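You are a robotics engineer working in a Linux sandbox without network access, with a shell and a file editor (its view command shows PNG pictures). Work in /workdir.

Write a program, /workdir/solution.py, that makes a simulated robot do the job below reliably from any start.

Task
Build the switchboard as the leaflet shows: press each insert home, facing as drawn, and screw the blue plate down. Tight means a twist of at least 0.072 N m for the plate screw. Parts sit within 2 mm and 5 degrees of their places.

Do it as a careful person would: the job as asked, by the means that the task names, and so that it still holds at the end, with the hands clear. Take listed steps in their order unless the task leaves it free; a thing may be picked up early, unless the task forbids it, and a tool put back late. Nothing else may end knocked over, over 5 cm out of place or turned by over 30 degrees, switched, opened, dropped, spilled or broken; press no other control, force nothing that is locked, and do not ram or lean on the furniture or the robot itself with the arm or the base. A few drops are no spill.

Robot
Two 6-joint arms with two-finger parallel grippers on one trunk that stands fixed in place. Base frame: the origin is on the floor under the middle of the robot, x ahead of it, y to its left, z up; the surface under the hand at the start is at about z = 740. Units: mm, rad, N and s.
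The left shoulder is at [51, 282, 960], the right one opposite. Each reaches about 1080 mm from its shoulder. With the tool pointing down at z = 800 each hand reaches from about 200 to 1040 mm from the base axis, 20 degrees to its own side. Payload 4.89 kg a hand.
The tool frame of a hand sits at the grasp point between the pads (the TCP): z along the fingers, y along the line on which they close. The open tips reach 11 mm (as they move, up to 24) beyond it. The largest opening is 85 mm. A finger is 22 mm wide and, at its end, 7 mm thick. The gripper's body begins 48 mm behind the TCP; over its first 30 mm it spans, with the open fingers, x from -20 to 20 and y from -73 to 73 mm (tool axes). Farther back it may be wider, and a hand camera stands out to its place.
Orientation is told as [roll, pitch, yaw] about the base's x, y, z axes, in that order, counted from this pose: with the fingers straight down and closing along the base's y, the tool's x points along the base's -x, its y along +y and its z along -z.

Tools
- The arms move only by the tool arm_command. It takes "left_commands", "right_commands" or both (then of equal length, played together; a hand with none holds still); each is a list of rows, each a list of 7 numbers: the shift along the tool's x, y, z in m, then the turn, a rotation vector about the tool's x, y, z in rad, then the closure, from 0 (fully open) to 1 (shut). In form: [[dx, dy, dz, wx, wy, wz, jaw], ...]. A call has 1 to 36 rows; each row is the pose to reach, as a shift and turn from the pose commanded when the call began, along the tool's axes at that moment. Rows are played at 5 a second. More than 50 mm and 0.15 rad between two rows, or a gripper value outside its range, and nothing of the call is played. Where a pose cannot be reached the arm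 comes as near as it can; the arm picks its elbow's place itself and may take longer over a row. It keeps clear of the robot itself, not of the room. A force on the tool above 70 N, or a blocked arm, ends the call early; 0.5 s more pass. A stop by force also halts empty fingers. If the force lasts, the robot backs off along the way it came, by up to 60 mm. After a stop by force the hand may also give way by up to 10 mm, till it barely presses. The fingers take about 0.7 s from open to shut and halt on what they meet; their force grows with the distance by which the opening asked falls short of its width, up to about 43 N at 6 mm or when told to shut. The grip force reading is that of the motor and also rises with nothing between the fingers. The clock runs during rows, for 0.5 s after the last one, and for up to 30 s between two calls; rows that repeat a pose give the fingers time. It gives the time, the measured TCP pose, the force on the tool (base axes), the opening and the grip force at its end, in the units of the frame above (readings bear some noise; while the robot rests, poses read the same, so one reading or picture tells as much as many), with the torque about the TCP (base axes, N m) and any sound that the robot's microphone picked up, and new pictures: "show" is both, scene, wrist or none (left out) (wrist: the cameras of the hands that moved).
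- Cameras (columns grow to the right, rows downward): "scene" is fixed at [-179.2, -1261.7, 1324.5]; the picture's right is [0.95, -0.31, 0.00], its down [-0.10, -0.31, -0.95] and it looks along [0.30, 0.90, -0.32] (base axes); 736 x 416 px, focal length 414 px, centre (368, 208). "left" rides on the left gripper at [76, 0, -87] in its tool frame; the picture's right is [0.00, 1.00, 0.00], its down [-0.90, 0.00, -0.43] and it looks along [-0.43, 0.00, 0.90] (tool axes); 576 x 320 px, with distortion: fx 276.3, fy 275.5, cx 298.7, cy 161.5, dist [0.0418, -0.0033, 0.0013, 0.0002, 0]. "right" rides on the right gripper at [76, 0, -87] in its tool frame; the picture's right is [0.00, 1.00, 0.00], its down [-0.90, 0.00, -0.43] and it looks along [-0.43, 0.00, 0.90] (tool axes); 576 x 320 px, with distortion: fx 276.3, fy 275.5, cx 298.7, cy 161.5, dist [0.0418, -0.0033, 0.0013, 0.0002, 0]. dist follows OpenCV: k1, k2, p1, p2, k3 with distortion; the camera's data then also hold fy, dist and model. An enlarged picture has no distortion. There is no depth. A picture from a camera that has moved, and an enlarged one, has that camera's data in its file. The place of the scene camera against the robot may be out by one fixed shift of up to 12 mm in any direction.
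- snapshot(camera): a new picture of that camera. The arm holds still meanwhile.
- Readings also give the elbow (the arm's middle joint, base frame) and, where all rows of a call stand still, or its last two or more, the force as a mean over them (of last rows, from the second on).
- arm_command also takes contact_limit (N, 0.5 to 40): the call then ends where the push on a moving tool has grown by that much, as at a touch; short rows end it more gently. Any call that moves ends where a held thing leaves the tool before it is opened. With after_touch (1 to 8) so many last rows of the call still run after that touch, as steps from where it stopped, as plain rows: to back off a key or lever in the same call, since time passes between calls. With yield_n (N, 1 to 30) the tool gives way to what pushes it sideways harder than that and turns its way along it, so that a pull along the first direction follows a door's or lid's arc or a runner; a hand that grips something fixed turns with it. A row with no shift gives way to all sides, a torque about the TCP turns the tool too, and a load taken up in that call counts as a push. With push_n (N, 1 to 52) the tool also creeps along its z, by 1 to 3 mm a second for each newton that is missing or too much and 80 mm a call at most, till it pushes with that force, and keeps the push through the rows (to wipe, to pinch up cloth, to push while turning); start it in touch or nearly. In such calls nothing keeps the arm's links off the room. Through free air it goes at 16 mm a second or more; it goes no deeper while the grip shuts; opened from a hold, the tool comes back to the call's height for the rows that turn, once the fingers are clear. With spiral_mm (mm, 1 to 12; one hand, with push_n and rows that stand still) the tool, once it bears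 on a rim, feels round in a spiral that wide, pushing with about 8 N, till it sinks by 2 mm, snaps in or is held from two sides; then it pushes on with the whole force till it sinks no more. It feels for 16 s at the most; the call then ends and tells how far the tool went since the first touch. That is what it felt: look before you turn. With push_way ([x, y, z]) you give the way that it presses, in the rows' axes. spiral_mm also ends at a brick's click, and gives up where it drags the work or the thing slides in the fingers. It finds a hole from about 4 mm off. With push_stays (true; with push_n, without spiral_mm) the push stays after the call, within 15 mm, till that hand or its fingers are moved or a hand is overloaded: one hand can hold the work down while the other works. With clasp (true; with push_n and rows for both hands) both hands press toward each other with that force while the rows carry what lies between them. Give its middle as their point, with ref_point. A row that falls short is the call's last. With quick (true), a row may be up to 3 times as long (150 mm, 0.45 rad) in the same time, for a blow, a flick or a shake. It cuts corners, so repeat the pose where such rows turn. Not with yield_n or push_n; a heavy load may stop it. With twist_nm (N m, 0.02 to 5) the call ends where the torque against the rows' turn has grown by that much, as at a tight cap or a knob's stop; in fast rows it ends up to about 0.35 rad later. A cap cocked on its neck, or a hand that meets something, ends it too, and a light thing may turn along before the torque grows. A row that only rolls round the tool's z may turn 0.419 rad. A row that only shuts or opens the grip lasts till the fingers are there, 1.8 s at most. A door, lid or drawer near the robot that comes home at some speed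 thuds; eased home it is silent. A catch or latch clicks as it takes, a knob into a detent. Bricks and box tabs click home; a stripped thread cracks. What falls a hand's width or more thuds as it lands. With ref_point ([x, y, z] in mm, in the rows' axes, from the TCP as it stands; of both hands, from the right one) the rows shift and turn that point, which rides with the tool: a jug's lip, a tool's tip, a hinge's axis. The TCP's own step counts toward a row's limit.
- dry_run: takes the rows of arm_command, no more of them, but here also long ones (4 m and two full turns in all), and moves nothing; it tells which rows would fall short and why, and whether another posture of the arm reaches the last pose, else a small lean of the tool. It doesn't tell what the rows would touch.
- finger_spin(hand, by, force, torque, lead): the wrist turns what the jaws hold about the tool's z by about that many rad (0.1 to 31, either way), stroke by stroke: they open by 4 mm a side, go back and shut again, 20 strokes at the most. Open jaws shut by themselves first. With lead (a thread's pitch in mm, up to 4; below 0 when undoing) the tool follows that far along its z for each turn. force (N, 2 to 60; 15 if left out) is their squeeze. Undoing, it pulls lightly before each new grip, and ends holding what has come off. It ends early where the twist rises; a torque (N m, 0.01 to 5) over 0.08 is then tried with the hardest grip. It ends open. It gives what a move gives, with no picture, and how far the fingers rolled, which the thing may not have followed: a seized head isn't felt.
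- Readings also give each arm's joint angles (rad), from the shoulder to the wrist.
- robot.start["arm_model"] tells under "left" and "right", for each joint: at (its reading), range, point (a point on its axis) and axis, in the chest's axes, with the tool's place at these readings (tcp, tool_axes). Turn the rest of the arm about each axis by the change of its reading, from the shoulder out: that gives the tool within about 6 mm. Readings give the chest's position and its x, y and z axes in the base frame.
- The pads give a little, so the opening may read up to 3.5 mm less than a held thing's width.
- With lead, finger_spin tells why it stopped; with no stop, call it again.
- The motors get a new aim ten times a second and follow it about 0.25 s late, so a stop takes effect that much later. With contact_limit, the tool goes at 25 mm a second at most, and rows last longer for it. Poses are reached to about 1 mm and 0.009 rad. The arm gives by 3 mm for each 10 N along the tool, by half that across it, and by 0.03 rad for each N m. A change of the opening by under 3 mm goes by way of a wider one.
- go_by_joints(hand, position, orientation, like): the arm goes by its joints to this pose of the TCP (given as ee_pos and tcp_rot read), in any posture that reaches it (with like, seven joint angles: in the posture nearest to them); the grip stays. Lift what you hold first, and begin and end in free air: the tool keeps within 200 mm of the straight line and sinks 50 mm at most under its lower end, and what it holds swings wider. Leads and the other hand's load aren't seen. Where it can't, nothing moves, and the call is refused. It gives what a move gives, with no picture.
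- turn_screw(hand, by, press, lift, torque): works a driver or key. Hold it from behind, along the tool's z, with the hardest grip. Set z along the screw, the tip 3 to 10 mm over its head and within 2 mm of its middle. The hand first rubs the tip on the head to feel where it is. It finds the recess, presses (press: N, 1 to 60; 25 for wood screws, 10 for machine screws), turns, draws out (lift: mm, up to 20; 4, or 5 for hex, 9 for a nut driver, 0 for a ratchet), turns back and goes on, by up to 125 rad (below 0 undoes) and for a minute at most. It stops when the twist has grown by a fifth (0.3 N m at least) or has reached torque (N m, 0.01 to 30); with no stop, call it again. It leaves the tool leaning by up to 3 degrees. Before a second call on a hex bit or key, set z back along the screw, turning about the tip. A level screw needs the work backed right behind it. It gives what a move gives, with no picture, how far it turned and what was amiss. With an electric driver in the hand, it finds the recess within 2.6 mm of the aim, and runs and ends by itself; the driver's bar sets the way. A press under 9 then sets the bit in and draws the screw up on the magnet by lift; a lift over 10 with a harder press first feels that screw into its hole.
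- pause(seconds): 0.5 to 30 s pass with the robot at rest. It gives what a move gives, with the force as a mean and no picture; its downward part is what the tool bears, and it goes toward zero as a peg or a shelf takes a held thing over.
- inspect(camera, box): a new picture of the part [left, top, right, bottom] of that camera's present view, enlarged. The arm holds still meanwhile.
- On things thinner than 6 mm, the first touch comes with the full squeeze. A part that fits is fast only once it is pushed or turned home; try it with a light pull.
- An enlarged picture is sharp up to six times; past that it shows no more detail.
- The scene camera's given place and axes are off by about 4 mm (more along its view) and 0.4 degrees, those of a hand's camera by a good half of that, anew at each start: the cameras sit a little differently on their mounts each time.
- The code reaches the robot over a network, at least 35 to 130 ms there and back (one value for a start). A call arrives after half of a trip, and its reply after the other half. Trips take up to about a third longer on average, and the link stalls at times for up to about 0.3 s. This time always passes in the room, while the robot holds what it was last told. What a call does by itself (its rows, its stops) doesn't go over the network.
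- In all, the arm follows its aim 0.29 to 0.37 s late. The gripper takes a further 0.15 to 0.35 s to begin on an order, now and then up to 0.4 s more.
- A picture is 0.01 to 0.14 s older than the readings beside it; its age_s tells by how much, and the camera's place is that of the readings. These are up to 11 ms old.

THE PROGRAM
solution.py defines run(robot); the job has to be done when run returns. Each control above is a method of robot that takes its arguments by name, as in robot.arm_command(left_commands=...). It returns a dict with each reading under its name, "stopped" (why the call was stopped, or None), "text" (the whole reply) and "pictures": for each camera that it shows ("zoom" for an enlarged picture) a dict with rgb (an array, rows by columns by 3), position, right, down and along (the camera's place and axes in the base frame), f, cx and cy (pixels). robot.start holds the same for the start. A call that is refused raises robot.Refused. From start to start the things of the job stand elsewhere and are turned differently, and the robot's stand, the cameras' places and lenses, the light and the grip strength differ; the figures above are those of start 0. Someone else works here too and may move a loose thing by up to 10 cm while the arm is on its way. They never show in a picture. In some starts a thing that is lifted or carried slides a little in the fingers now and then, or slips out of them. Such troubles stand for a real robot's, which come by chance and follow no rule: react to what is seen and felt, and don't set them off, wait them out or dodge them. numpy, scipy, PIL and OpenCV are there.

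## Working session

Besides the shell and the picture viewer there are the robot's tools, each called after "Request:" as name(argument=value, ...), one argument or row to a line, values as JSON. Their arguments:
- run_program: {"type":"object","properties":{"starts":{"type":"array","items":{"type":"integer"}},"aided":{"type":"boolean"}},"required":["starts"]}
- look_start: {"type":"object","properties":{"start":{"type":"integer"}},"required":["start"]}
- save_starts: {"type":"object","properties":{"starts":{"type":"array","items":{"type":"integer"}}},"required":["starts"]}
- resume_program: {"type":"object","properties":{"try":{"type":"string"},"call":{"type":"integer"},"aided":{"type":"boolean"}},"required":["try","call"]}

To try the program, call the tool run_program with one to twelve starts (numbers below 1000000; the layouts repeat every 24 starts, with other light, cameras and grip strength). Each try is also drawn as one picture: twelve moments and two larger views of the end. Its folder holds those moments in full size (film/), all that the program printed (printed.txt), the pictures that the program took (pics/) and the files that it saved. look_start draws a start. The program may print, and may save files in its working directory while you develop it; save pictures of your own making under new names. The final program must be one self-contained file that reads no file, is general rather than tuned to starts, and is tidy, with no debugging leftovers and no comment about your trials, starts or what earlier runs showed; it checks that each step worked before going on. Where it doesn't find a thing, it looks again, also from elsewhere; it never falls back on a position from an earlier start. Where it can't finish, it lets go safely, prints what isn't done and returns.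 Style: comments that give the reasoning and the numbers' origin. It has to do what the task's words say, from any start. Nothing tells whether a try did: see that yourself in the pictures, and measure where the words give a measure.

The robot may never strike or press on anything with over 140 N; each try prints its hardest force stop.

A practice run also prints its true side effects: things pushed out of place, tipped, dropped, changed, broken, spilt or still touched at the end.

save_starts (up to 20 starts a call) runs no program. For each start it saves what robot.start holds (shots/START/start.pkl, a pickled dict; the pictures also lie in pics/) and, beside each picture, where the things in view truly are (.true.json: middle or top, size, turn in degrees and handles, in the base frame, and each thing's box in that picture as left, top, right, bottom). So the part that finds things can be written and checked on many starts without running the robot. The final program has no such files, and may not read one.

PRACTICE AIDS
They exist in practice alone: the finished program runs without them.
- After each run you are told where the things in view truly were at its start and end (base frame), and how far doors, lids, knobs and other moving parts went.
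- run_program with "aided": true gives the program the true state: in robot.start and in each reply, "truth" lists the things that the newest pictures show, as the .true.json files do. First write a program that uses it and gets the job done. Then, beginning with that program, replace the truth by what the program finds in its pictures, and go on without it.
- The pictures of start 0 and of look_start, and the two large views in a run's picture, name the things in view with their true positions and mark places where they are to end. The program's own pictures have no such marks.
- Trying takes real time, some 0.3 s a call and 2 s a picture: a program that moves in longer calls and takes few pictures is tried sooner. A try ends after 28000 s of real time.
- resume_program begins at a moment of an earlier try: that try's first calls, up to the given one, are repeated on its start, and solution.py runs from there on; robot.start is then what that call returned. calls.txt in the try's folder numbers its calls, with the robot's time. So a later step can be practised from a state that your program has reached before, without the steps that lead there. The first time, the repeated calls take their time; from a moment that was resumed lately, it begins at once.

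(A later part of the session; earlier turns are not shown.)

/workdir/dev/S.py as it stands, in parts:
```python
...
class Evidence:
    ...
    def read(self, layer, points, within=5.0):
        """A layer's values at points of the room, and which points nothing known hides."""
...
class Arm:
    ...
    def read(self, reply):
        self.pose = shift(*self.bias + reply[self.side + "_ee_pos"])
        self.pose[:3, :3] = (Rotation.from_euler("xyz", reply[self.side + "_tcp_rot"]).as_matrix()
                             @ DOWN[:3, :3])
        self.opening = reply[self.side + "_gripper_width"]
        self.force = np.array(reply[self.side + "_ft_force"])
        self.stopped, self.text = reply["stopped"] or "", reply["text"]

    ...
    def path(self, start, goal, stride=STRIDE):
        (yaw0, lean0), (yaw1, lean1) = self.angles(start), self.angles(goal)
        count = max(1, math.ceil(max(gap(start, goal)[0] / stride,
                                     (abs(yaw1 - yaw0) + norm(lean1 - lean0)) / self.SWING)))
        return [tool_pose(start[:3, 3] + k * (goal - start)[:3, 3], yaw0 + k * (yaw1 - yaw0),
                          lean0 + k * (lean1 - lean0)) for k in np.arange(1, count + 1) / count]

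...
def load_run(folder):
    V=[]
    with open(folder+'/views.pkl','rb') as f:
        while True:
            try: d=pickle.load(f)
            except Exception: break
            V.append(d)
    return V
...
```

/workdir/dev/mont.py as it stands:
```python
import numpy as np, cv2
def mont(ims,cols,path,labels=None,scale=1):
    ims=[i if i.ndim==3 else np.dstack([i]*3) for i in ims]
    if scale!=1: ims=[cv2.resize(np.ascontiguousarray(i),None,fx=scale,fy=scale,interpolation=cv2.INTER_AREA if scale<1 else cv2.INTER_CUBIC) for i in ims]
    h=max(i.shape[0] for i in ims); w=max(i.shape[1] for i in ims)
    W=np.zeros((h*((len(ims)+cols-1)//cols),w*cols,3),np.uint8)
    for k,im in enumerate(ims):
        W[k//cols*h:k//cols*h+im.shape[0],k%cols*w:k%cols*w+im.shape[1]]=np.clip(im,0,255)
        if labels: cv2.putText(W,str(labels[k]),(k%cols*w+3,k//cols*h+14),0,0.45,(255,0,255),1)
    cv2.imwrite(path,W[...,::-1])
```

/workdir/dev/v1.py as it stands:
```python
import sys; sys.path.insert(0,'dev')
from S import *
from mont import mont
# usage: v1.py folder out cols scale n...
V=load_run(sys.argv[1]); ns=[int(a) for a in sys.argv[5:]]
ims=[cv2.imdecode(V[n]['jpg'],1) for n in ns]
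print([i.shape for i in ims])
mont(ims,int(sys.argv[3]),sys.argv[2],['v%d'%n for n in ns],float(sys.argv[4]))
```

```bash
cd /workdir && awk '$1>=1983 || /^[A-Z]/' runs/034_start67/out.txt | grep -v -E "  fit \[|rec .*g0\.[0-3]|check_driver|track_board|lower_tip" | cut -c1-250 | sed -n '5,200p' | grep -v " K " | head -75
```

```text
 1983 > use screwdriver  
 1983  < plan screwdriver [Plan(1.57 left None w26  seat(0.0 0.0 0.0 y-0.0 t0.0)) Plan(1.58 right None w26  seat(0.0 0.0 0.0 y-0.0 t0.0))] -> Plan(4.67 right screwdriver(678.9 -512.7 744.4 y-10.4 t86.3) w26 [554.4 -489.9 766.4 y170 l0.79] seat(0.0 0.
 1983  > pick Plan(4.67 right screwdriver(678.9 -512.7 744.4 y-10.4 t86.3) w26 [554.4 -489.9 766.4 y170 l0.79] seat(0.0 0.0 0.0 y-0.0 t0.0))
 1986     rec [v252] screwdriver (679.3 -514.2 744.4 y-11.0 t86.3) d [ 0.7 -0.5 -0. ] 0.6 g0.82
 1993   < servo (555.1 -490.1 766.4 y169.0 t135.0) 0.60 0.02 -> None [-0.5  0.3 -0.4]
 1993   < servo (554.4 -490.3 766.4 y169.3 t135.0) 1.00 0.04 -> None [ 0.2  0.5 -0.4]
 1995   < grip 0 -> None tq-0.04 [554.6 -489.9 766.1 y169 l0.78] F[ 0.6 -0.2  0.7] w26.9  
 1997   < comes_up right -> True 
 1999  > tighten right -2
 1999   > find_tip right [114. -66.]
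 2134   > find_tip right [114. -66.]
 2272   > find_tip right [114. -66.]
 2355  > recover
 2355   > set_down right (678.7 -511.5 744.4 y-10.4 t86.3)
 2362   ! set_down it left the fingers
While getting clear: it left the fingers
 2363 < use -> Plan(4.67 right screwdriver(470.8 -166.2 857.5 y151.6 t44.8) w26 [554.4 -489.9 766.4 y170 l0.79] seat(0.0 0.0 0.0 y-0.0 t0.0)) 
 2363 > use screwdriver  
 2363  > seek screwdriver(470.8 -166.2 857.5 y151.6 t44.8)
 2377   < guesses [v290 v291 v292] screwdriver [ 506.  -229.6  740. ] -> [(416.9 -123.6 740.0 y-175.3 t86.9) (417.3 -122.8 738.0 y-176.0 t85.4)] 
 2411      rec [v293 v294 v295 v296] screwdriver (417.1 -123.0 745.2 y-175.3 t86.8) d [0.1 1.2 5.3] 6.0 g0.52
 2411   < measure screwdriver(417.1 -123.0 745.2 y-175.3 t86.8) -> 0.52 
 2411  < plan screwdriver [Plan(1.56 right None w26  seat(0.0 0.0 0.0 y-0.0 t0.0)) Plan(1.57 left None w26  seat(0.0 0.0 0.0 y-0.0 t0.0))] -> Plan(12.03 right screwdriver(417.1 -123.0 745.2 y-175.3 t86.8) w33 [566.5 -109.8 769.6 y5 l0.02] spot(397.2 
 2411  > pick Plan(12.03 right screwdriver(417.1 -123.0 745.2 y-175.3 t86.8) w33 [566.5 -109.8 769.6 y5 l0.02] spot(397.2 -280.0 745.8 y180.0 t86.6))
 2422     rec [v297] screwdriver (418.3 -129.2 745.2 y-172.5 t86.8) d [ 0.7 -1.8 -0. ] 2.4 g0.53
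 2425  ! pick the right arm stopped short (stopped in row 7 (right hand): the force on the tool changed by as much as was asked; the commanded pose now lies on the row's line, as far along as the tool got)
The screwdriver: the right arm stopped short (stopped in row 7 (right hand): the force on the tool changed by as much as was asked; the commanded pose now lies on the row's line, as far along as the tool got); trying again.
 2425  > recover
 2427  > seek screwdriver(418.3 -129.2 745.2 y-172.5 t86.8)
 2439      rec [v298 v299 v300] screwdriver (417.2 -123.1 744.9 y-174.4 t86.0) d [1.2 0.4 0.2] 2.8 g0.77
 2439      rec [v298 v299 v300] screwdriver (417.3 -123.9 741.5 y-173.2 t84.6) d [-0.  -0.8 12.6] 9.9 g0.63
 2439   < guesses [v298 v299 v300] screwdriver [ 520.3 -115.7  740. ] -> [(417.2 -123.1 744.9 y-174.4 t86.0) (417.3 -123.9 741.5 y-173.2 t84.6)] 
 2476      rec [v301 v302 v303 v304] screwdriver (417.2 -123.3 745.5 y-174.5 t86.2) d [ 0.1 -0.3  0.1] 0.3 g0.55
 2476   < measure screwdriver(417.2 -123.3 745.5 y-174.5 t86.2) -> 0.55 
 2476  < plan screwdriver [Plan(1.56 right None w26  seat(0.0 0.0 0.0 y-0.0 t0.0)) Plan(1.57 left None w26  seat(0.0 0.0 0.0 y-0.0 t0.0))] -> Plan(15.11 right screwdriver(417.2 -123.3 745.5 y-174.5 t86.2) w33 [566.3 -109.2 771.5 y5 l0.00] spot(397.2 
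 2476  > pick Plan(15.11 right screwdriver(417.2 -123.3 745.5 y-174.5 t86.2) w33 [566.3 -109.2 771.5 y5 l0.00] spot(397.2 -280.0 745.8 y180.0 t86.6))
 2490     rec [v305] screwdriver (417.5 -130.3 745.5 y-172.1 t86.2) d [-0.2 -2.5 -0. ] 2.5 g0.49
 2494  ! pick the right arm stopped short (stopped in row 9 (right hand): the force on the tool changed by as much as was asked; the commanded pose now lies on the row's line, as far along as the tool got)
The screwdriver: the right arm stopped short (stopped in row 9 (right hand): the force on the tool changed by as much as was asked; the commanded pose now lies on the row's line, as far along as the tool got); trying again.
 2494  > recover
 2495  > seek screwdriver(417.5 -130.3 745.5 y-172.1 t86.2)
 2507      rec [v306 v307 v308] screwdriver (417.0 -122.2 744.4 y-175.1 t85.8) d [ 2.   1.1 -0.1] 3.0 g0.76
 2507      rec [v306 v307 v308] screwdriver (417.1 -122.1 744.5 y-174.6 t85.9) d [-1.5  3.2 -0.1] 11.8 g0.75
 2507   < guesses [v306 v307 v308] screwdriver [ 519.3 -116.1  740. ] -> [(417.0 -122.2 744.4 y-175.1 t85.8) (417.1 -122.1 744.5 y-174.6 t85.9)] 
 2544      rec [v309 v310 v311 v312] screwdriver (417.1 -122.2 745.3 y-175.0 t86.2) d [ 0.1 -0.2  0.3] 3.3 g0.56
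 2544   < measure screwdriver(417.1 -122.2 745.3 y-175.0 t86.2) -> 0.56 
 2544  < plan screwdriver [Plan(1.56 right None w26  seat(0.0 0.0 0.0 y-0.0 t0.0)) Plan(1.57 left None w26  seat(0.0 0.0 0.0 y-0.0 t0.0))] -> Plan(12.40 right screwdriver(417.1 -122.2 745.3 y-175.0 t86.2) w33 [566.2 -109.2 771.5 y-175 l0.00] spot(580
 2544  > pick Plan(12.40 right screwdriver(417.1 -122.2 745.3 y-175.0 t86.2) w33 [566.2 -109.2 771.5 y-175 l0.00] spot(580.0 -137.2 745.8 y90.0 t86.6))
 2549     rec [v313] screwdriver (416.6 -122.1 745.3 y-175.5 t86.2) d [-0.4 -0.9  0. ] 0.5 g0.51
 2553  ! pick the right arm stopped short (stopped in row 8 (right hand): the force on the tool changed by as much as was asked; the commanded pose now lies on the row's line, as far along as the tool got)
The screwdriver: the right arm stopped short (stopped in row 8 (right hand): the force on the tool changed by as much as was asked; the commanded pose now lies on the row's line, as far along as the tool got); trying again.
 2553  > recover
 2554  > seek screwdriver(416.6 -122.1 745.3 y-175.5 t86.2)
 2572      rec [v314 v315 v316] screwdriver (417.2 -122.1 744.6 y-175.1 t85.8) d [-1.5 -0.8  0.2] 2.6 g0.78
 2572      rec [v314 v315 v316] screwdriver (416.7 -118.3 744.7 y-176.7 t85.9) d [-0.2 -0.5 10. ] 10.4 g0.44
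 2572   < guesses [v314 v315 v316] screwdriver [ 519.  -114.1  740. ] -> [(417.2 -122.1 744.6 y-175.1 t85.8) (416.7 -118.3 744.7 y-176.7 t85.9)] 
 2610      rec [v317 v318 v319 v320] screwdriver (417.3 -122.1 745.3 y-175.1 t86.1) d [ 0.1 -0.3  0. ] 1.3 g0.54
 2610   < measure screwdriver(417.3 -122.1 745.3 y-175.1 t86.1) -> 0.54 
 2610  < plan screwdriver [Plan(1.56 right None w26  seat(0.0 0.0 0.0 y-0.0 t0.0)) Plan(1.57 left None w26  seat(0.0 0.0 0.0 y-0.0 t0.0))] -> Plan(13.09 right screwdriver(417.3 -122.1 745.3 y-175.1 t86.1) w33 [566.4 -109.2 771.5 y5 l0.00] spot(397.2 
 2610  > pick Plan(13.09 right screwdriver(417.3 -122.1 745.3 y-175.1 t86.1) w33 [566.4 -109.2 771.5 y5 l0.00] spot(397.2 -280.0 745.8 y180.0 t86.6))
 2620     rec [v321] screwdriver (416.9 -128.0 745.3 y-173.0 t86.1) d [-0.8 -2.2 -0. ] 2.1 g0.49
 2624  ! pick the right arm stopped short (stopped in row 8 (right hand): the force on the tool changed by as much as was asked; the commanded pose now lies on the row's line, as far along as the tool got)
The screwdriver: the right arm stopped short (stopped in row 8 (right hand): the force on the tool changed by as much as was asked; the commanded pose now lies on the row's line, as far along as the tool got); trying again.
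 2624  > recover
 2626  > seek screwdriver(416.9 -128.0 745.3 y-173.0 t86.1)
 2639      rec [v322 v323 v324] screwdriver (417.2 -122.2 744.9 y-174.6 t85.9) d [-1.4  0.4  0.3] 3.9 g0.76
 2639   < guesses [v322 v323 v324] screwdriver [ 518.9 -115.4  740. ] -> [(417.2 -122.2 744.9 y-174.6 t85.9)] 
 2675      rec [v325 v326 v327 v328] screwdriver (417.1 -122.1 745.3 y-174.6 t86.1) d [-0.  -0.2  0. ] 3.0 g0.53
 2675   < measure screwdriver(417.1 -122.1 745.3 y-174.6 t86.1) -> 0.53 
 2675  < plan screwdriver [Plan(1.56 right None w26  seat(0.0 0.0 0.0 y-0.0 t0.0)) Plan(1.57 left None w26  seat(0.0 0.0 0.0 y-0.0 t0.0))] -> Plan(13.09 right screwdriver(417.1 -122.1 745.3 y-174.6 t86.1) w33 [566.3 -109.2 771.7 y-175 l0.00] spot(580
 2675  > pick Plan(13.09 right screwdriver(417.1 -122.1 745.3 y-174.6 t86.1) w33 [566.3 -109.2 771.7 y-175 l0.00] spot(580.0 -137.2 745.8 y90.0 t86.6))
 2681     rec [v329] screwdriver (417.4 -122.3 745.3 y-175.5 t86.1) d [ 0.4 -1.  -0. ] 0.4 g0.52
 2685  ! pick the right arm stopped short (stopped in row 8 (right hand): the force on the tool changed by as much as was asked; the commanded pose now lies on the row's line, as far along as the tool got)
The screwdriver: the right arm stopped short (stopped in row 8 (right hand): the force on the tool changed by as much as was asked; the commanded pose now lies on the row's line, as far along as the tool got); trying again.
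 2685  > recover
```

View /workdir/runs/034_start67/film.png

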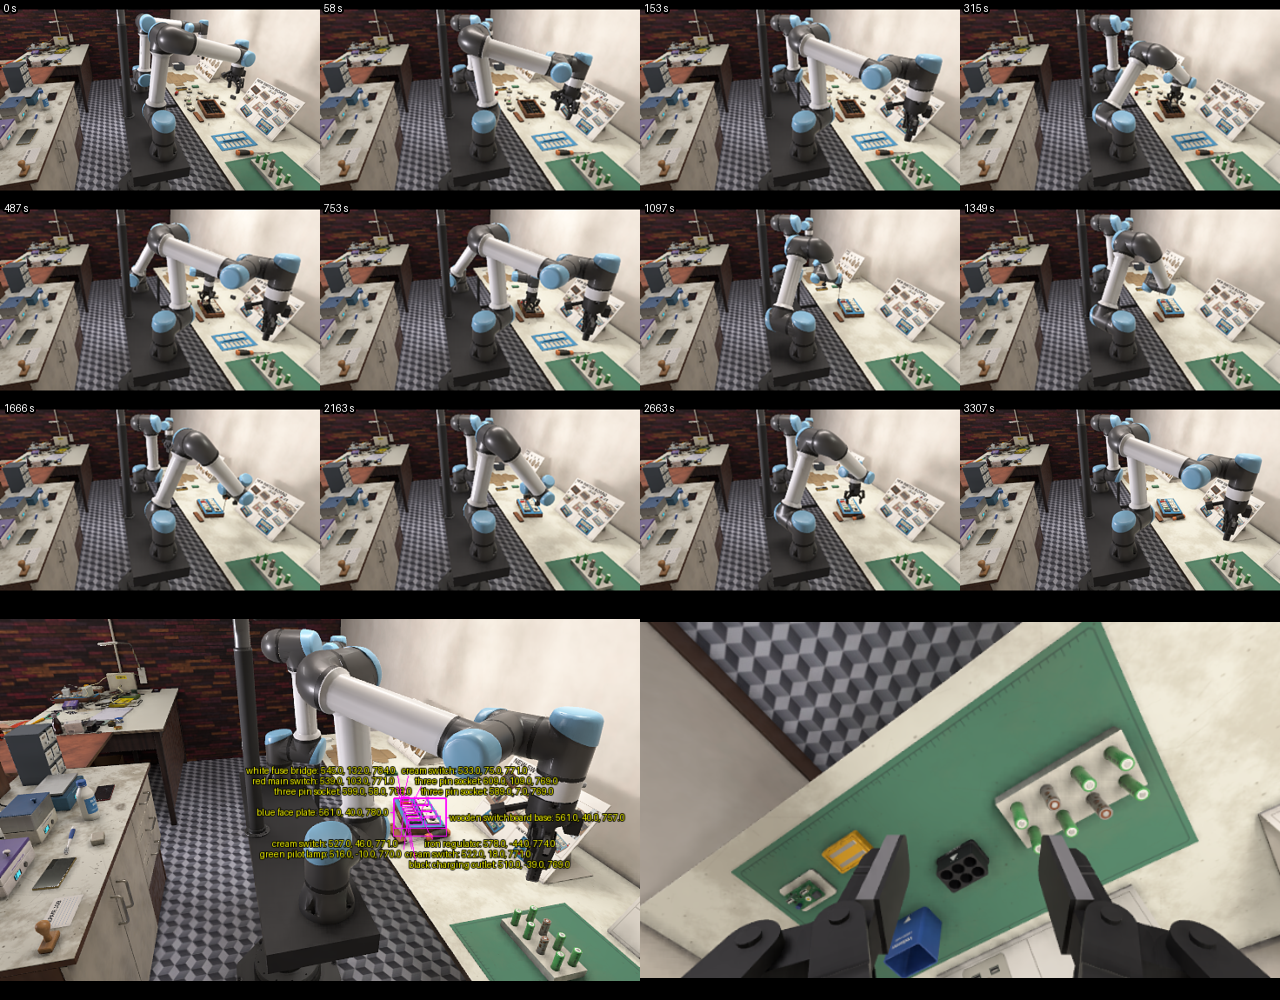

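```bash
cd /workdir && grep -A8 "> check_driver" runs/034_start67/out.txt | grep -E "fit \[v[0-9]+\] screwdriver" | awk '{print $1,$3}' | uniq | tr '\n' ' '; python3 dev/v1.py runs/034_start67 /tmp/v.png 3 0.75 152 165 171 182 184 189 208 232 241
```

```text
1066 [v152] 1202 [v165] 1242 [v171] 1347 [v182] 1368 [v185] 1408 [v189] 1580 [v208] 1716 [v221] 1751 [v226] 1792 [v232] 1868 [v241] 1968 [v251] 2008 [v255] 2138 [v268] 2276 [v281] [(320, 576, 3), (320, 576, 3), (320, 576, 3), (320, 576, 3), (320, 576, 3), (320, 576, 3), (320, 576, 3), (320, 576, 3), (320, 576, 3)]
```

View /tmp/v.png

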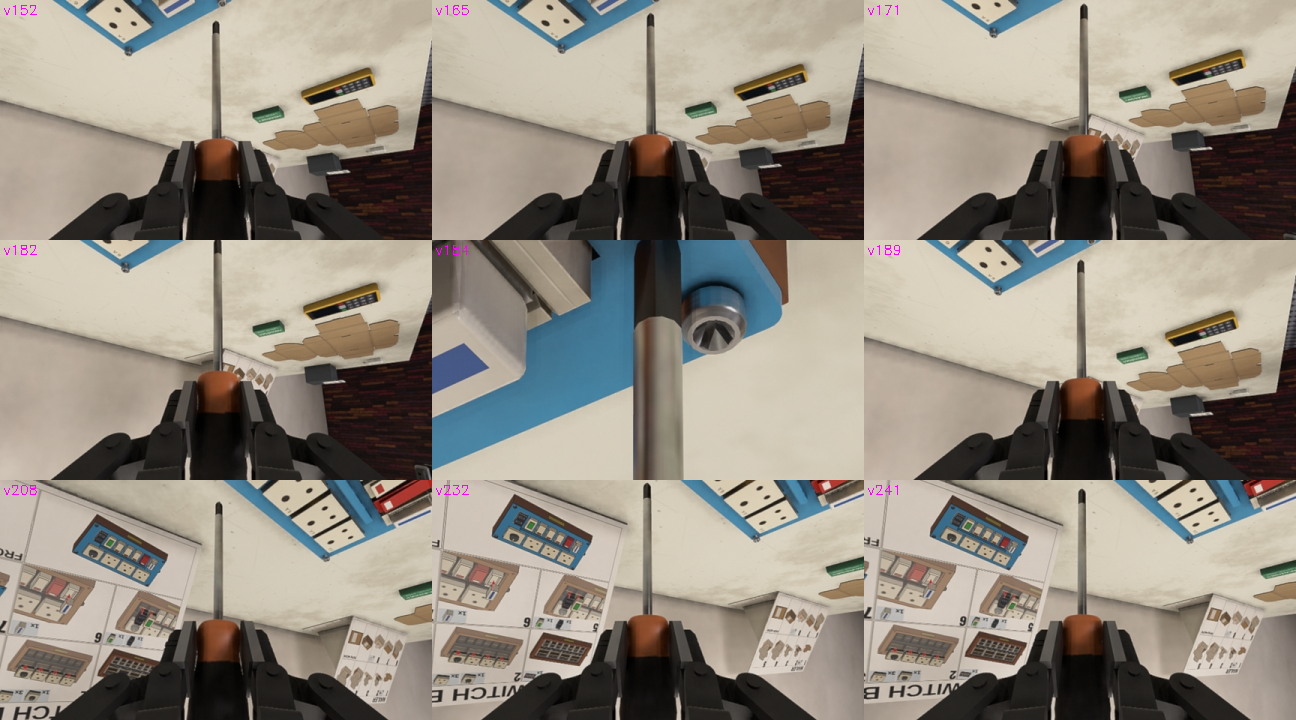

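```bash
cd /workdir && cat > dev/t38.py <<'EOF'
import sys,re; sys.path.insert(0,'dev')
from S import *
for f in sys.argv[1:]:
    V=load_run('runs/'+f); L=open('runs/'+f+'/out.txt').read().split('\n'); print('==',f); row=[]
    for l in L:
        m=re.search(r' K h(\S+).*sl(\S+) .* v(\d+) tip',l)
        if m: row.append('%.1f'%V[int(m[3])]['opening']+('*' if 'torque' in l else ''))
        m=re.search(r'< grip 0 .* w(2[5-9]\S*)',l)
        if m: print(' '.join(row)); row=['G'+m[1]]
        m=re.search(r'< push 3 10 .* w(\S+)',l)
        if m and row and row[-1][0]!='D': row.append('D'+m[1])
        if '!' in l and row and ('left the f' in l or 'shifted' in l) and row[-1][0]!='!': row.append('!'+l.split('!')[1][:34])
    print(' '.join(row))
EOF
python3 dev/t38.py 034_start67 034_start54 034_start45 034_start57 034_start36 034_start31 034_start68 034_start38 034_start26| cut -c1-260
```

```text
== 034_start67

G27.2 27.2 27.2 27.2 26.8 26.8 26.8 26.8 26.8 26.8 26.8 26.3 26.3 25.7 25.7 26.5 26.5 26.5 26.5 26.9 26.9 ! find_tip it has shifted too far i D25.7
G27.1 26.5 26.5 26.5 26.5 26.5* 26.5* ! set_down it left the fingers
G27.6 27.6 27.6 27.6 27.6 26.8 26.8 26.8 26.8 27.0 27.0 27.0 27.0 26.5 26.6 26.2 26.2 26.2 26.4 26.4 25.2 25.6 25.6 25.6 25.6 26.0* 26.0* D26.0
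G26.9 26.9 26.9 26.9 26.9 26.9 26.9 26.9 26.9 26.9 26.9 27.4 27.4 27.4 27.4 28.2 28.2 28.2 28.2 28.4 28.4 28.4 28.4 28.4 29.1 29.1* 29.1* ! set_down it left the fingers
== 034_start54

G27.4 27.0 26.5 26.5 26.5 26.5 26.5 26.5 26.5 26.5 26.9 26.9 26.9 26.9 25.7 25.7 25.7 25.7 25.7 25.2 25.2 25.2 25.2 25.2 25.2 25.2* 25.2* D25.2
G27.3 27.3 27.3 27.3 27.3 26.9 26.9 26.9 26.9 26.9 26.9 26.9 27.3 27.3 27.3 27.3 27.3 27.3 27.6 27.6 27.6 27.6 27.6 27.6 28.2 27.9 27.9* 27.9* D28.0
G27.2 27.2 27.2 27.2 27.2 27.2 26.8 26.5 27.1 26.6 26.6 26.6 26.1 26.1 26.8 26.8 26.8 26.8 27.2 27.2 27.2 27.2 ! find_tip it has shifted too far i
G27.2 26.7 26.7 26.7 26.7* 26.7* D26.7
G27.0 27.0 27.0 27.1 27.1 27.1 27.1 27.1 27.1 27.1 27.1 26.5 26.5 26.5 26.5 26.5 26.5 26.5 25.9 25.9 25.9 ! find_tip it has shifted too far i D25.9
G27.1 27.1 27.1 26.6 26.6 26.6 26.6* 26.6* D26.6
== 034_start45

G27.2 27.2 27.2 27.2 27.2 27.2 27.2 27.2 27.2 27.2 27.2 26.7 26.7 26.7 ! find_tip it has shifted too far i D26.6
G27.3 27.3 27.3 27.3 27.3 27.3 27.3 26.7 26.7 26.7 26.7 26.7 26.7* 26.7* D26.4
G27.2 27.2 27.2 27.2 26.9 26.9 26.9 26.9 26.9 26.9 26.9 26.9 26.9 26.9 26.9 27.1 27.1 27.1 27.1 27.1 27.7 27.7 27.7 27.7 27.7 27.9* 28.0* D27.8
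G27.4 26.8 26.8 26.8 26.8 26.8 26.8 26.8 26.8 26.8 26.8 26.2 26.2 26.2 27.2 27.2 27.2 27.2 27.3 27.3 27.3 26.5 26.5 26.5 26.5 26.5* 26.6* D26.1
G27.4 27.4 26.9 26.9 26.9 26.2 26.2 26.2 26.2 26.2 26.2 22.8 22.6 21.9 21.9 21.9 21.7 21.7 21.7 21.7 ! tighten it left the fingers D30.0 24.2 24.2 24.2 24.2 24.2 24.2* 24.2* D22.9
== 034_start57

G27.3 ! find_tip it has shifted too far i D26.8
G27.1 27.1 27.1 27.1 27.1 27.1 27.1 27.1 27.1 27.1 27.1 27.7 27.7 27.7 27.7 27.9 27.9 27.9 27.9 27.9 27.9 27.9 28.5 28.5 28.5 28.5* 28.5* D28.5
G27.1 26.6 26.6 26.6 26.6 26.6 26.6 26.6 26.6 26.6 26.6 26.6 26.6 26.6 26.6 26.6 27.3 27.3 27.3 27.3 27.3 27.3 27.3 27.3 27.8 27.8* 27.8* D27.8
G26.6 26.6 26.6 26.6 26.6 26.6 26.6 26.6 26.6 27.0 27.0 27.0 27.0 27.0 27.0 27.9 27.9 27.9 27.9 27.9 27.9 27.7 27.7 27.7 27.7 27.7* 27.7* D27.7
G27.2 27.2 27.2 26.9 26.9 26.9 26.9 26.9 26.9 26.9 26.9 26.9 26.9 26.9 27.6 27.6 27.6 27.6 27.6 27.6 28.1 28.1 28.1 28.1 28.1 28.1* 28.1* D28.1
== 034_start36

G27.1 27.1 27.1 27.1 27.1 27.1 27.1 27.1 27.1 26.7 26.7 26.7 26.7 26.7 26.7 27.2 27.2 27.2 26.8 26.7 26.7 26.7 26.7 26.7 27.3 27.3* 27.3* D26.4
G27.1 27.1 27.1 27.1 27.1 27.1 27.1 27.1 27.1 27.1 27.1 27.1 27.1 27.1 27.0 26.5 26.5 27.1 27.1 27.1 27.1 27.1 27.3 27.3 25.5 25.5 25.5* 25.5 26.0* 26.0* D26.0
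G27.0 27.0 27.0 27.0 26.9 26.9 26.9 26.9 26.9 26.9 26.9 26.9 26.9 26.9 25.9 25.9 25.9 26.4 26.4 26.4 26.4 26.6 26.6 25.6 25.6 25.6 26.0* 26.0* D24.7
G27.0 27.0 27.0 27.0 27.0 27.0 27.0 27.0 27.0 26.3 26.3 26.3 26.3 26.3 26.8 26.8 26.8 26.8 26.8 27.1 27.1 27.4 27.4 27.4 27.4 27.4 27.4 26.9* 26.9* D25.9
== 034_start31

G27.6 27.6 27.6 27.6 27.6 27.6 26.7 26.7 26.7 27.1 27.1 27.1 27.1 27.1 27.5 27.5 27.5 27.5 27.5 27.5 27.5 27.5 27.5 27.5 27.5 28.0 28.0* 28.0* D27.5
G27.0 25.8 25.8 25.8 25.8 26.5 26.5 26.5 26.5 26.5 26.1 26.1 26.1 26.1 26.1 26.4 26.4 26.4 26.4 26.4 26.4 26.4 26.4 26.4 25.4 25.8* 25.8* D25.8
G27.3 26.9 26.9 26.9 26.9 26.9 26.5 26.5 25.4 25.4 25.4 25.4 25.4 26.1 26.1 26.1 26.1 26.1 26.1 26.1 26.1 26.1 26.1 26.1 26.1 26.1* 26.1* D26.1
G26.5 26.5 26.5 26.5 26.5 26.5 26.5 26.5 26.5 27.2 27.2 27.2 27.2 27.2 27.4 27.4 27.4 27.4 27.4 27.4 25.8 25.8 25.8 26.4 26.4 24.9* 24.9* D24.9
== 034_start68

G27.3 27.3 27.3 27.3 27.3 27.3 27.3 26.7 26.7 26.7 26.7 26.7 26.7 26.7 26.7 26.7 26.7 26.7 26.7 26.7 26.7 26.7 26.7 27.1 27.1 27.1* 27.1* D27.1
G27.3 27.3 27.3 27.3 26.6 26.6 26.6 26.6 26.6 27.2 27.2 27.2 27.2 27.2 27.2 27.2 27.2 27.2 27.6 27.6 27.6 27.6 27.6 27.6 27.6 28.4* 28.4* D27.5
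G27.4 27.4 27.4 27.4 27.4 26.8 26.8 26.8 26.8 26.8 26.8 26.8 26.8 26.8 27.3 27.3 27.3 27.3 27.3 27.3 27.3 27.3 27.3 27.3 27.3 28.1* 28.1* D27.7
G27.2 27.2 27.2 27.2 26.7 26.7 26.7 26.7 26.7 26.7 26.7 26.7 26.7 26.7 26.7 26.7 26.7 26.7 27.3 27.3 27.3 27.3 27.3 27.3 27.3 27.3* 27.3* D27.3
== 034_start38

G27.5 27.5 26.7 26.7 26.7 26.7 26.7 26.7 26.7 26.7 26.7 26.7 27.0 27.0 27.0 27.0 27.7 27.5 27.5 27.5 27.5 27.5 27.5 27.5 27.5 27.5* 27.5* D27.5
G27.0 27.0 27.0 27.0 27.0 27.0 27.0 27.0 27.0 27.0 27.0 26.5 26.9 26.9 26.9 26.9 26.9 26.9 26.9 27.0 27.0 27.0 27.0 27.0 27.3 27.3* 27.3* D26.7
G26.8 26.8 26.8 26.8 26.8 26.8 26.8 26.8 26.8 27.3 27.3 27.3 27.3 27.3 27.3 27.5 27.5 27.5 27.5 27.5 27.5 27.5 27.5 27.5 27.5 27.5* 27.5* D27.5
G27.3 27.3 27.3 26.7 26.7 26.7 26.7 26.7 26.7 27.1 27.0 27.0 27.0 27.0 27.0 27.7 27.6 27.6 27.6 27.6 27.6 27.6 27.6 27.6 27.6 27.6 27.8* 28.0* D27.6
== 034_start26

G26.7 26.7 26.7 26.7 26.7 26.7 26.7 26.7 26.7 26.7 27.0 27.0 27.0 27.0 27.0 27.4 27.4 27.4 27.4 27.4 27.4 27.4 27.4 28.3 28.2* 28.2* D27.7
G27.1 27.1 27.1 27.1 27.1 27.1 27.1 27.1 27.1 27.1 27.1 27.1 27.1 27.1 27.1 27.1 27.5 27.5 27.5 27.5 27.5 ! find_tip it has shifted too far i D27.5
G27.0 27.0 27.0 27.0 27.0 27.0 27.0* 27.0* D27.0
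G27.2 27.2 27.2 27.0 27.0 27.0 27.0 27.0 27.0 27.0 27.0 27.0 27.0 27.0 27.0 27.0 27.0 27.0 27.0 27.0 27.0 27.0 27.0 27.0 27.0 27.0 27.0* 27.0* D27.0
G26.9 26.9 26.9 26.9 26.9 26.9 26.9 27.0 27.0 26.9 27.2 27.0 27.0 27.0 27.0 27.0 27.0 27.0 27.6 27.6 27.6 27.6 27.6 27.6 27.6 27.6* 27.6* D27.6
```

```bash
cd /workdir && for s in 54 38 45 31 26 36 57 68; do echo "== $s"; grep -E "> seek|< measure|> survey|^The|^While|> put_back|> faults" runs/034_start$s/out.txt | awk '/> seek/{print; n=0; next} /measure/{ if ($1>330) {n++; if(n<4 || $NF>0.44) print}; next} {print}' | cut -c1-130; done
```

```text
== 54
    0 > survey
The socket: it is not between the fingers; trying again.
  444   > seek socket(923.2 -37.5 740.1 y102.6 t0.0)
  517    < measure socket(928.1 47.7 740.0 y97.1 t0.0) -> 0.91 
The cream switch: it left the fingers; trying again.
 1159   > seek cream switch(869.5 -165.5 791.2 y1.3 t6.6)
 1236    < measure cream switch(888.9 -218.9 770.1 y26.7 t180.0) -> 0.49 
 1268    < measure cream switch(884.2 -216.1 750.8 y-153.2 t90.0) -> 0.19 
 1301    < measure cream switch(873.7 -225.4 750.8 y28.3 t90.0) -> 0.17 
The charging outlet: it left the fingers; trying again.
 1601   > seek charging outlet(828.8 51.2 788.0 y-97.8 t0.3)
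 1674    < measure charging outlet(859.1 171.5 750.8 y24.5 t90.0) -> 0.65 
 1974 > faults
The screwdriver: it has shifted too far in the fingers; trying again.
While getting clear: it left the fingers
 4127  > seek screwdriver(868.9 -411.4 894.8 y37.7 t82.2)
 4184   < measure screwdriver(841.1 -355.8 745.0 y35.1 t86.3) -> 0.80 
The screwdriver: it has shifted too far in the fingers; trying again.
 5328 > put_back
 5328 > faults
== 38
    0 > survey
The pilot lamp: it is not between the fingers; trying again.
 1032   > seek pilot lamp(971.4 -4.3 739.9 y-96.7 t0.0)
 1084    < measure pilot lamp(998.7 -50.7 740.0 y81.5 t0.0) -> 0.76 
 1116    < measure pilot lamp(998.7 -50.8 740.0 y81.5 t0.0) -> 0.73 
 1343 > faults
 4263 > put_back
 4263 > faults
== 45
    0 > survey
The regulator: it left the fingers; trying again.
  389   > seek regulator(911.3 160.0 787.3 y-69.0 t0.5)
  438    < measure regulator(958.5 230.5 740.0 y-65.7 t0.0) -> 0.82 
  829 > faults
The plate: it does not go down over the inserts; trying again.
 1018   > seek plate(703.8 -34.8 786.4 y-88.1 t0.1)
 1072    < measure plate(706.0 -86.9 785.0 y-88.1 t1.5) -> 0.62 
The screwdriver: it has shifted too far in the fingers; trying again.
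The screwdriver: it left the fingers; trying again.
 3130  > seek screwdriver(762.0 87.4 777.0 y-155.4 t0.5)
 3211   < measure screwdriver(546.3 -95.6 816.9 y-67.0 t109.0) -> 0.00 
 3330   < measure screwdriver(774.1 64.2 745.7 y-139.9 t86.1) -> 0.62 
 3354   < measure screwdriver(774.2 64.3 745.7 y-139.9 t86.0) -> 0.63 
 3382   < measure screwdriver(774.2 64.1 745.9 y-139.6 t86.0) -> 0.62 
 3458   < measure screwdriver(609.4 -370.1 745.7 y-119.9 t86.1) -> 0.62 
 3625 > put_back
 3625 > faults
== 31
    0 > survey
The socket: it is not between the fingers; trying again.
  368   > seek socket(965.3 -0.6 740.0 y19.1 t0.0)
  422    < measure socket(1017.5 26.1 740.0 y17.9 t0.0) -> 0.83 
  967 > faults
The plate: it left the fingers; trying again.
 1008   > seek plate(804.2 -227.0 806.5 y58.1 t0.2)
 1066    < measure plate(801.8 -249.6 786.5 y55.0 t13.1) -> 0.64 
 3176 > put_back
 3176 > faults
== 26
    0 > survey
The fuse base: it has swung in the fingers; trying again.
  659    < measure cream switch(1085.8 354.3 740.0 y43.5 t0.0) -> 0.00 
The cream switch: it is not where it was seen; trying again.
  661   > seek cream switch(1085.8 354.3 740.0 y43.5 t0.0)
  704    < measure cream switch(1116.4 323.4 740.1 y-134.6 t0.0) -> 0.87 
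  896 > faults
The screwdriver: it has shifted too far in the fingers; trying again.
 3163 > put_back
 3163 > faults
== 36
    0 > survey
  469   > seek fuse base(797.8 -89.3 740.0 y-87.3 t0.0)
  656    < measure fuse base(992.0 90.6 739.3 y-153.5 t0.1) -> 0.78 
  998 > faults
 3239 > put_back
 3239 > faults
== 57
    0 > survey
  836 > faults
The screwdriver: it has shifted too far in the fingers; trying again.
 3034 > put_back
 3034 > faults
== 68
    0 > survey
  457    < measure socket(1060.7 101.9 740.0 y-116.5 t0.0) -> 0.01 
The socket: it is not where it was seen; trying again.
  459   > seek socket(1060.7 101.9 740.0 y-116.5 t0.0)
  512    < measure socket(1077.4 146.6 740.0 y-15.0 t0.0) -> 0.92 
 1111 > faults
 3031 > put_back
 3031 > faults
```

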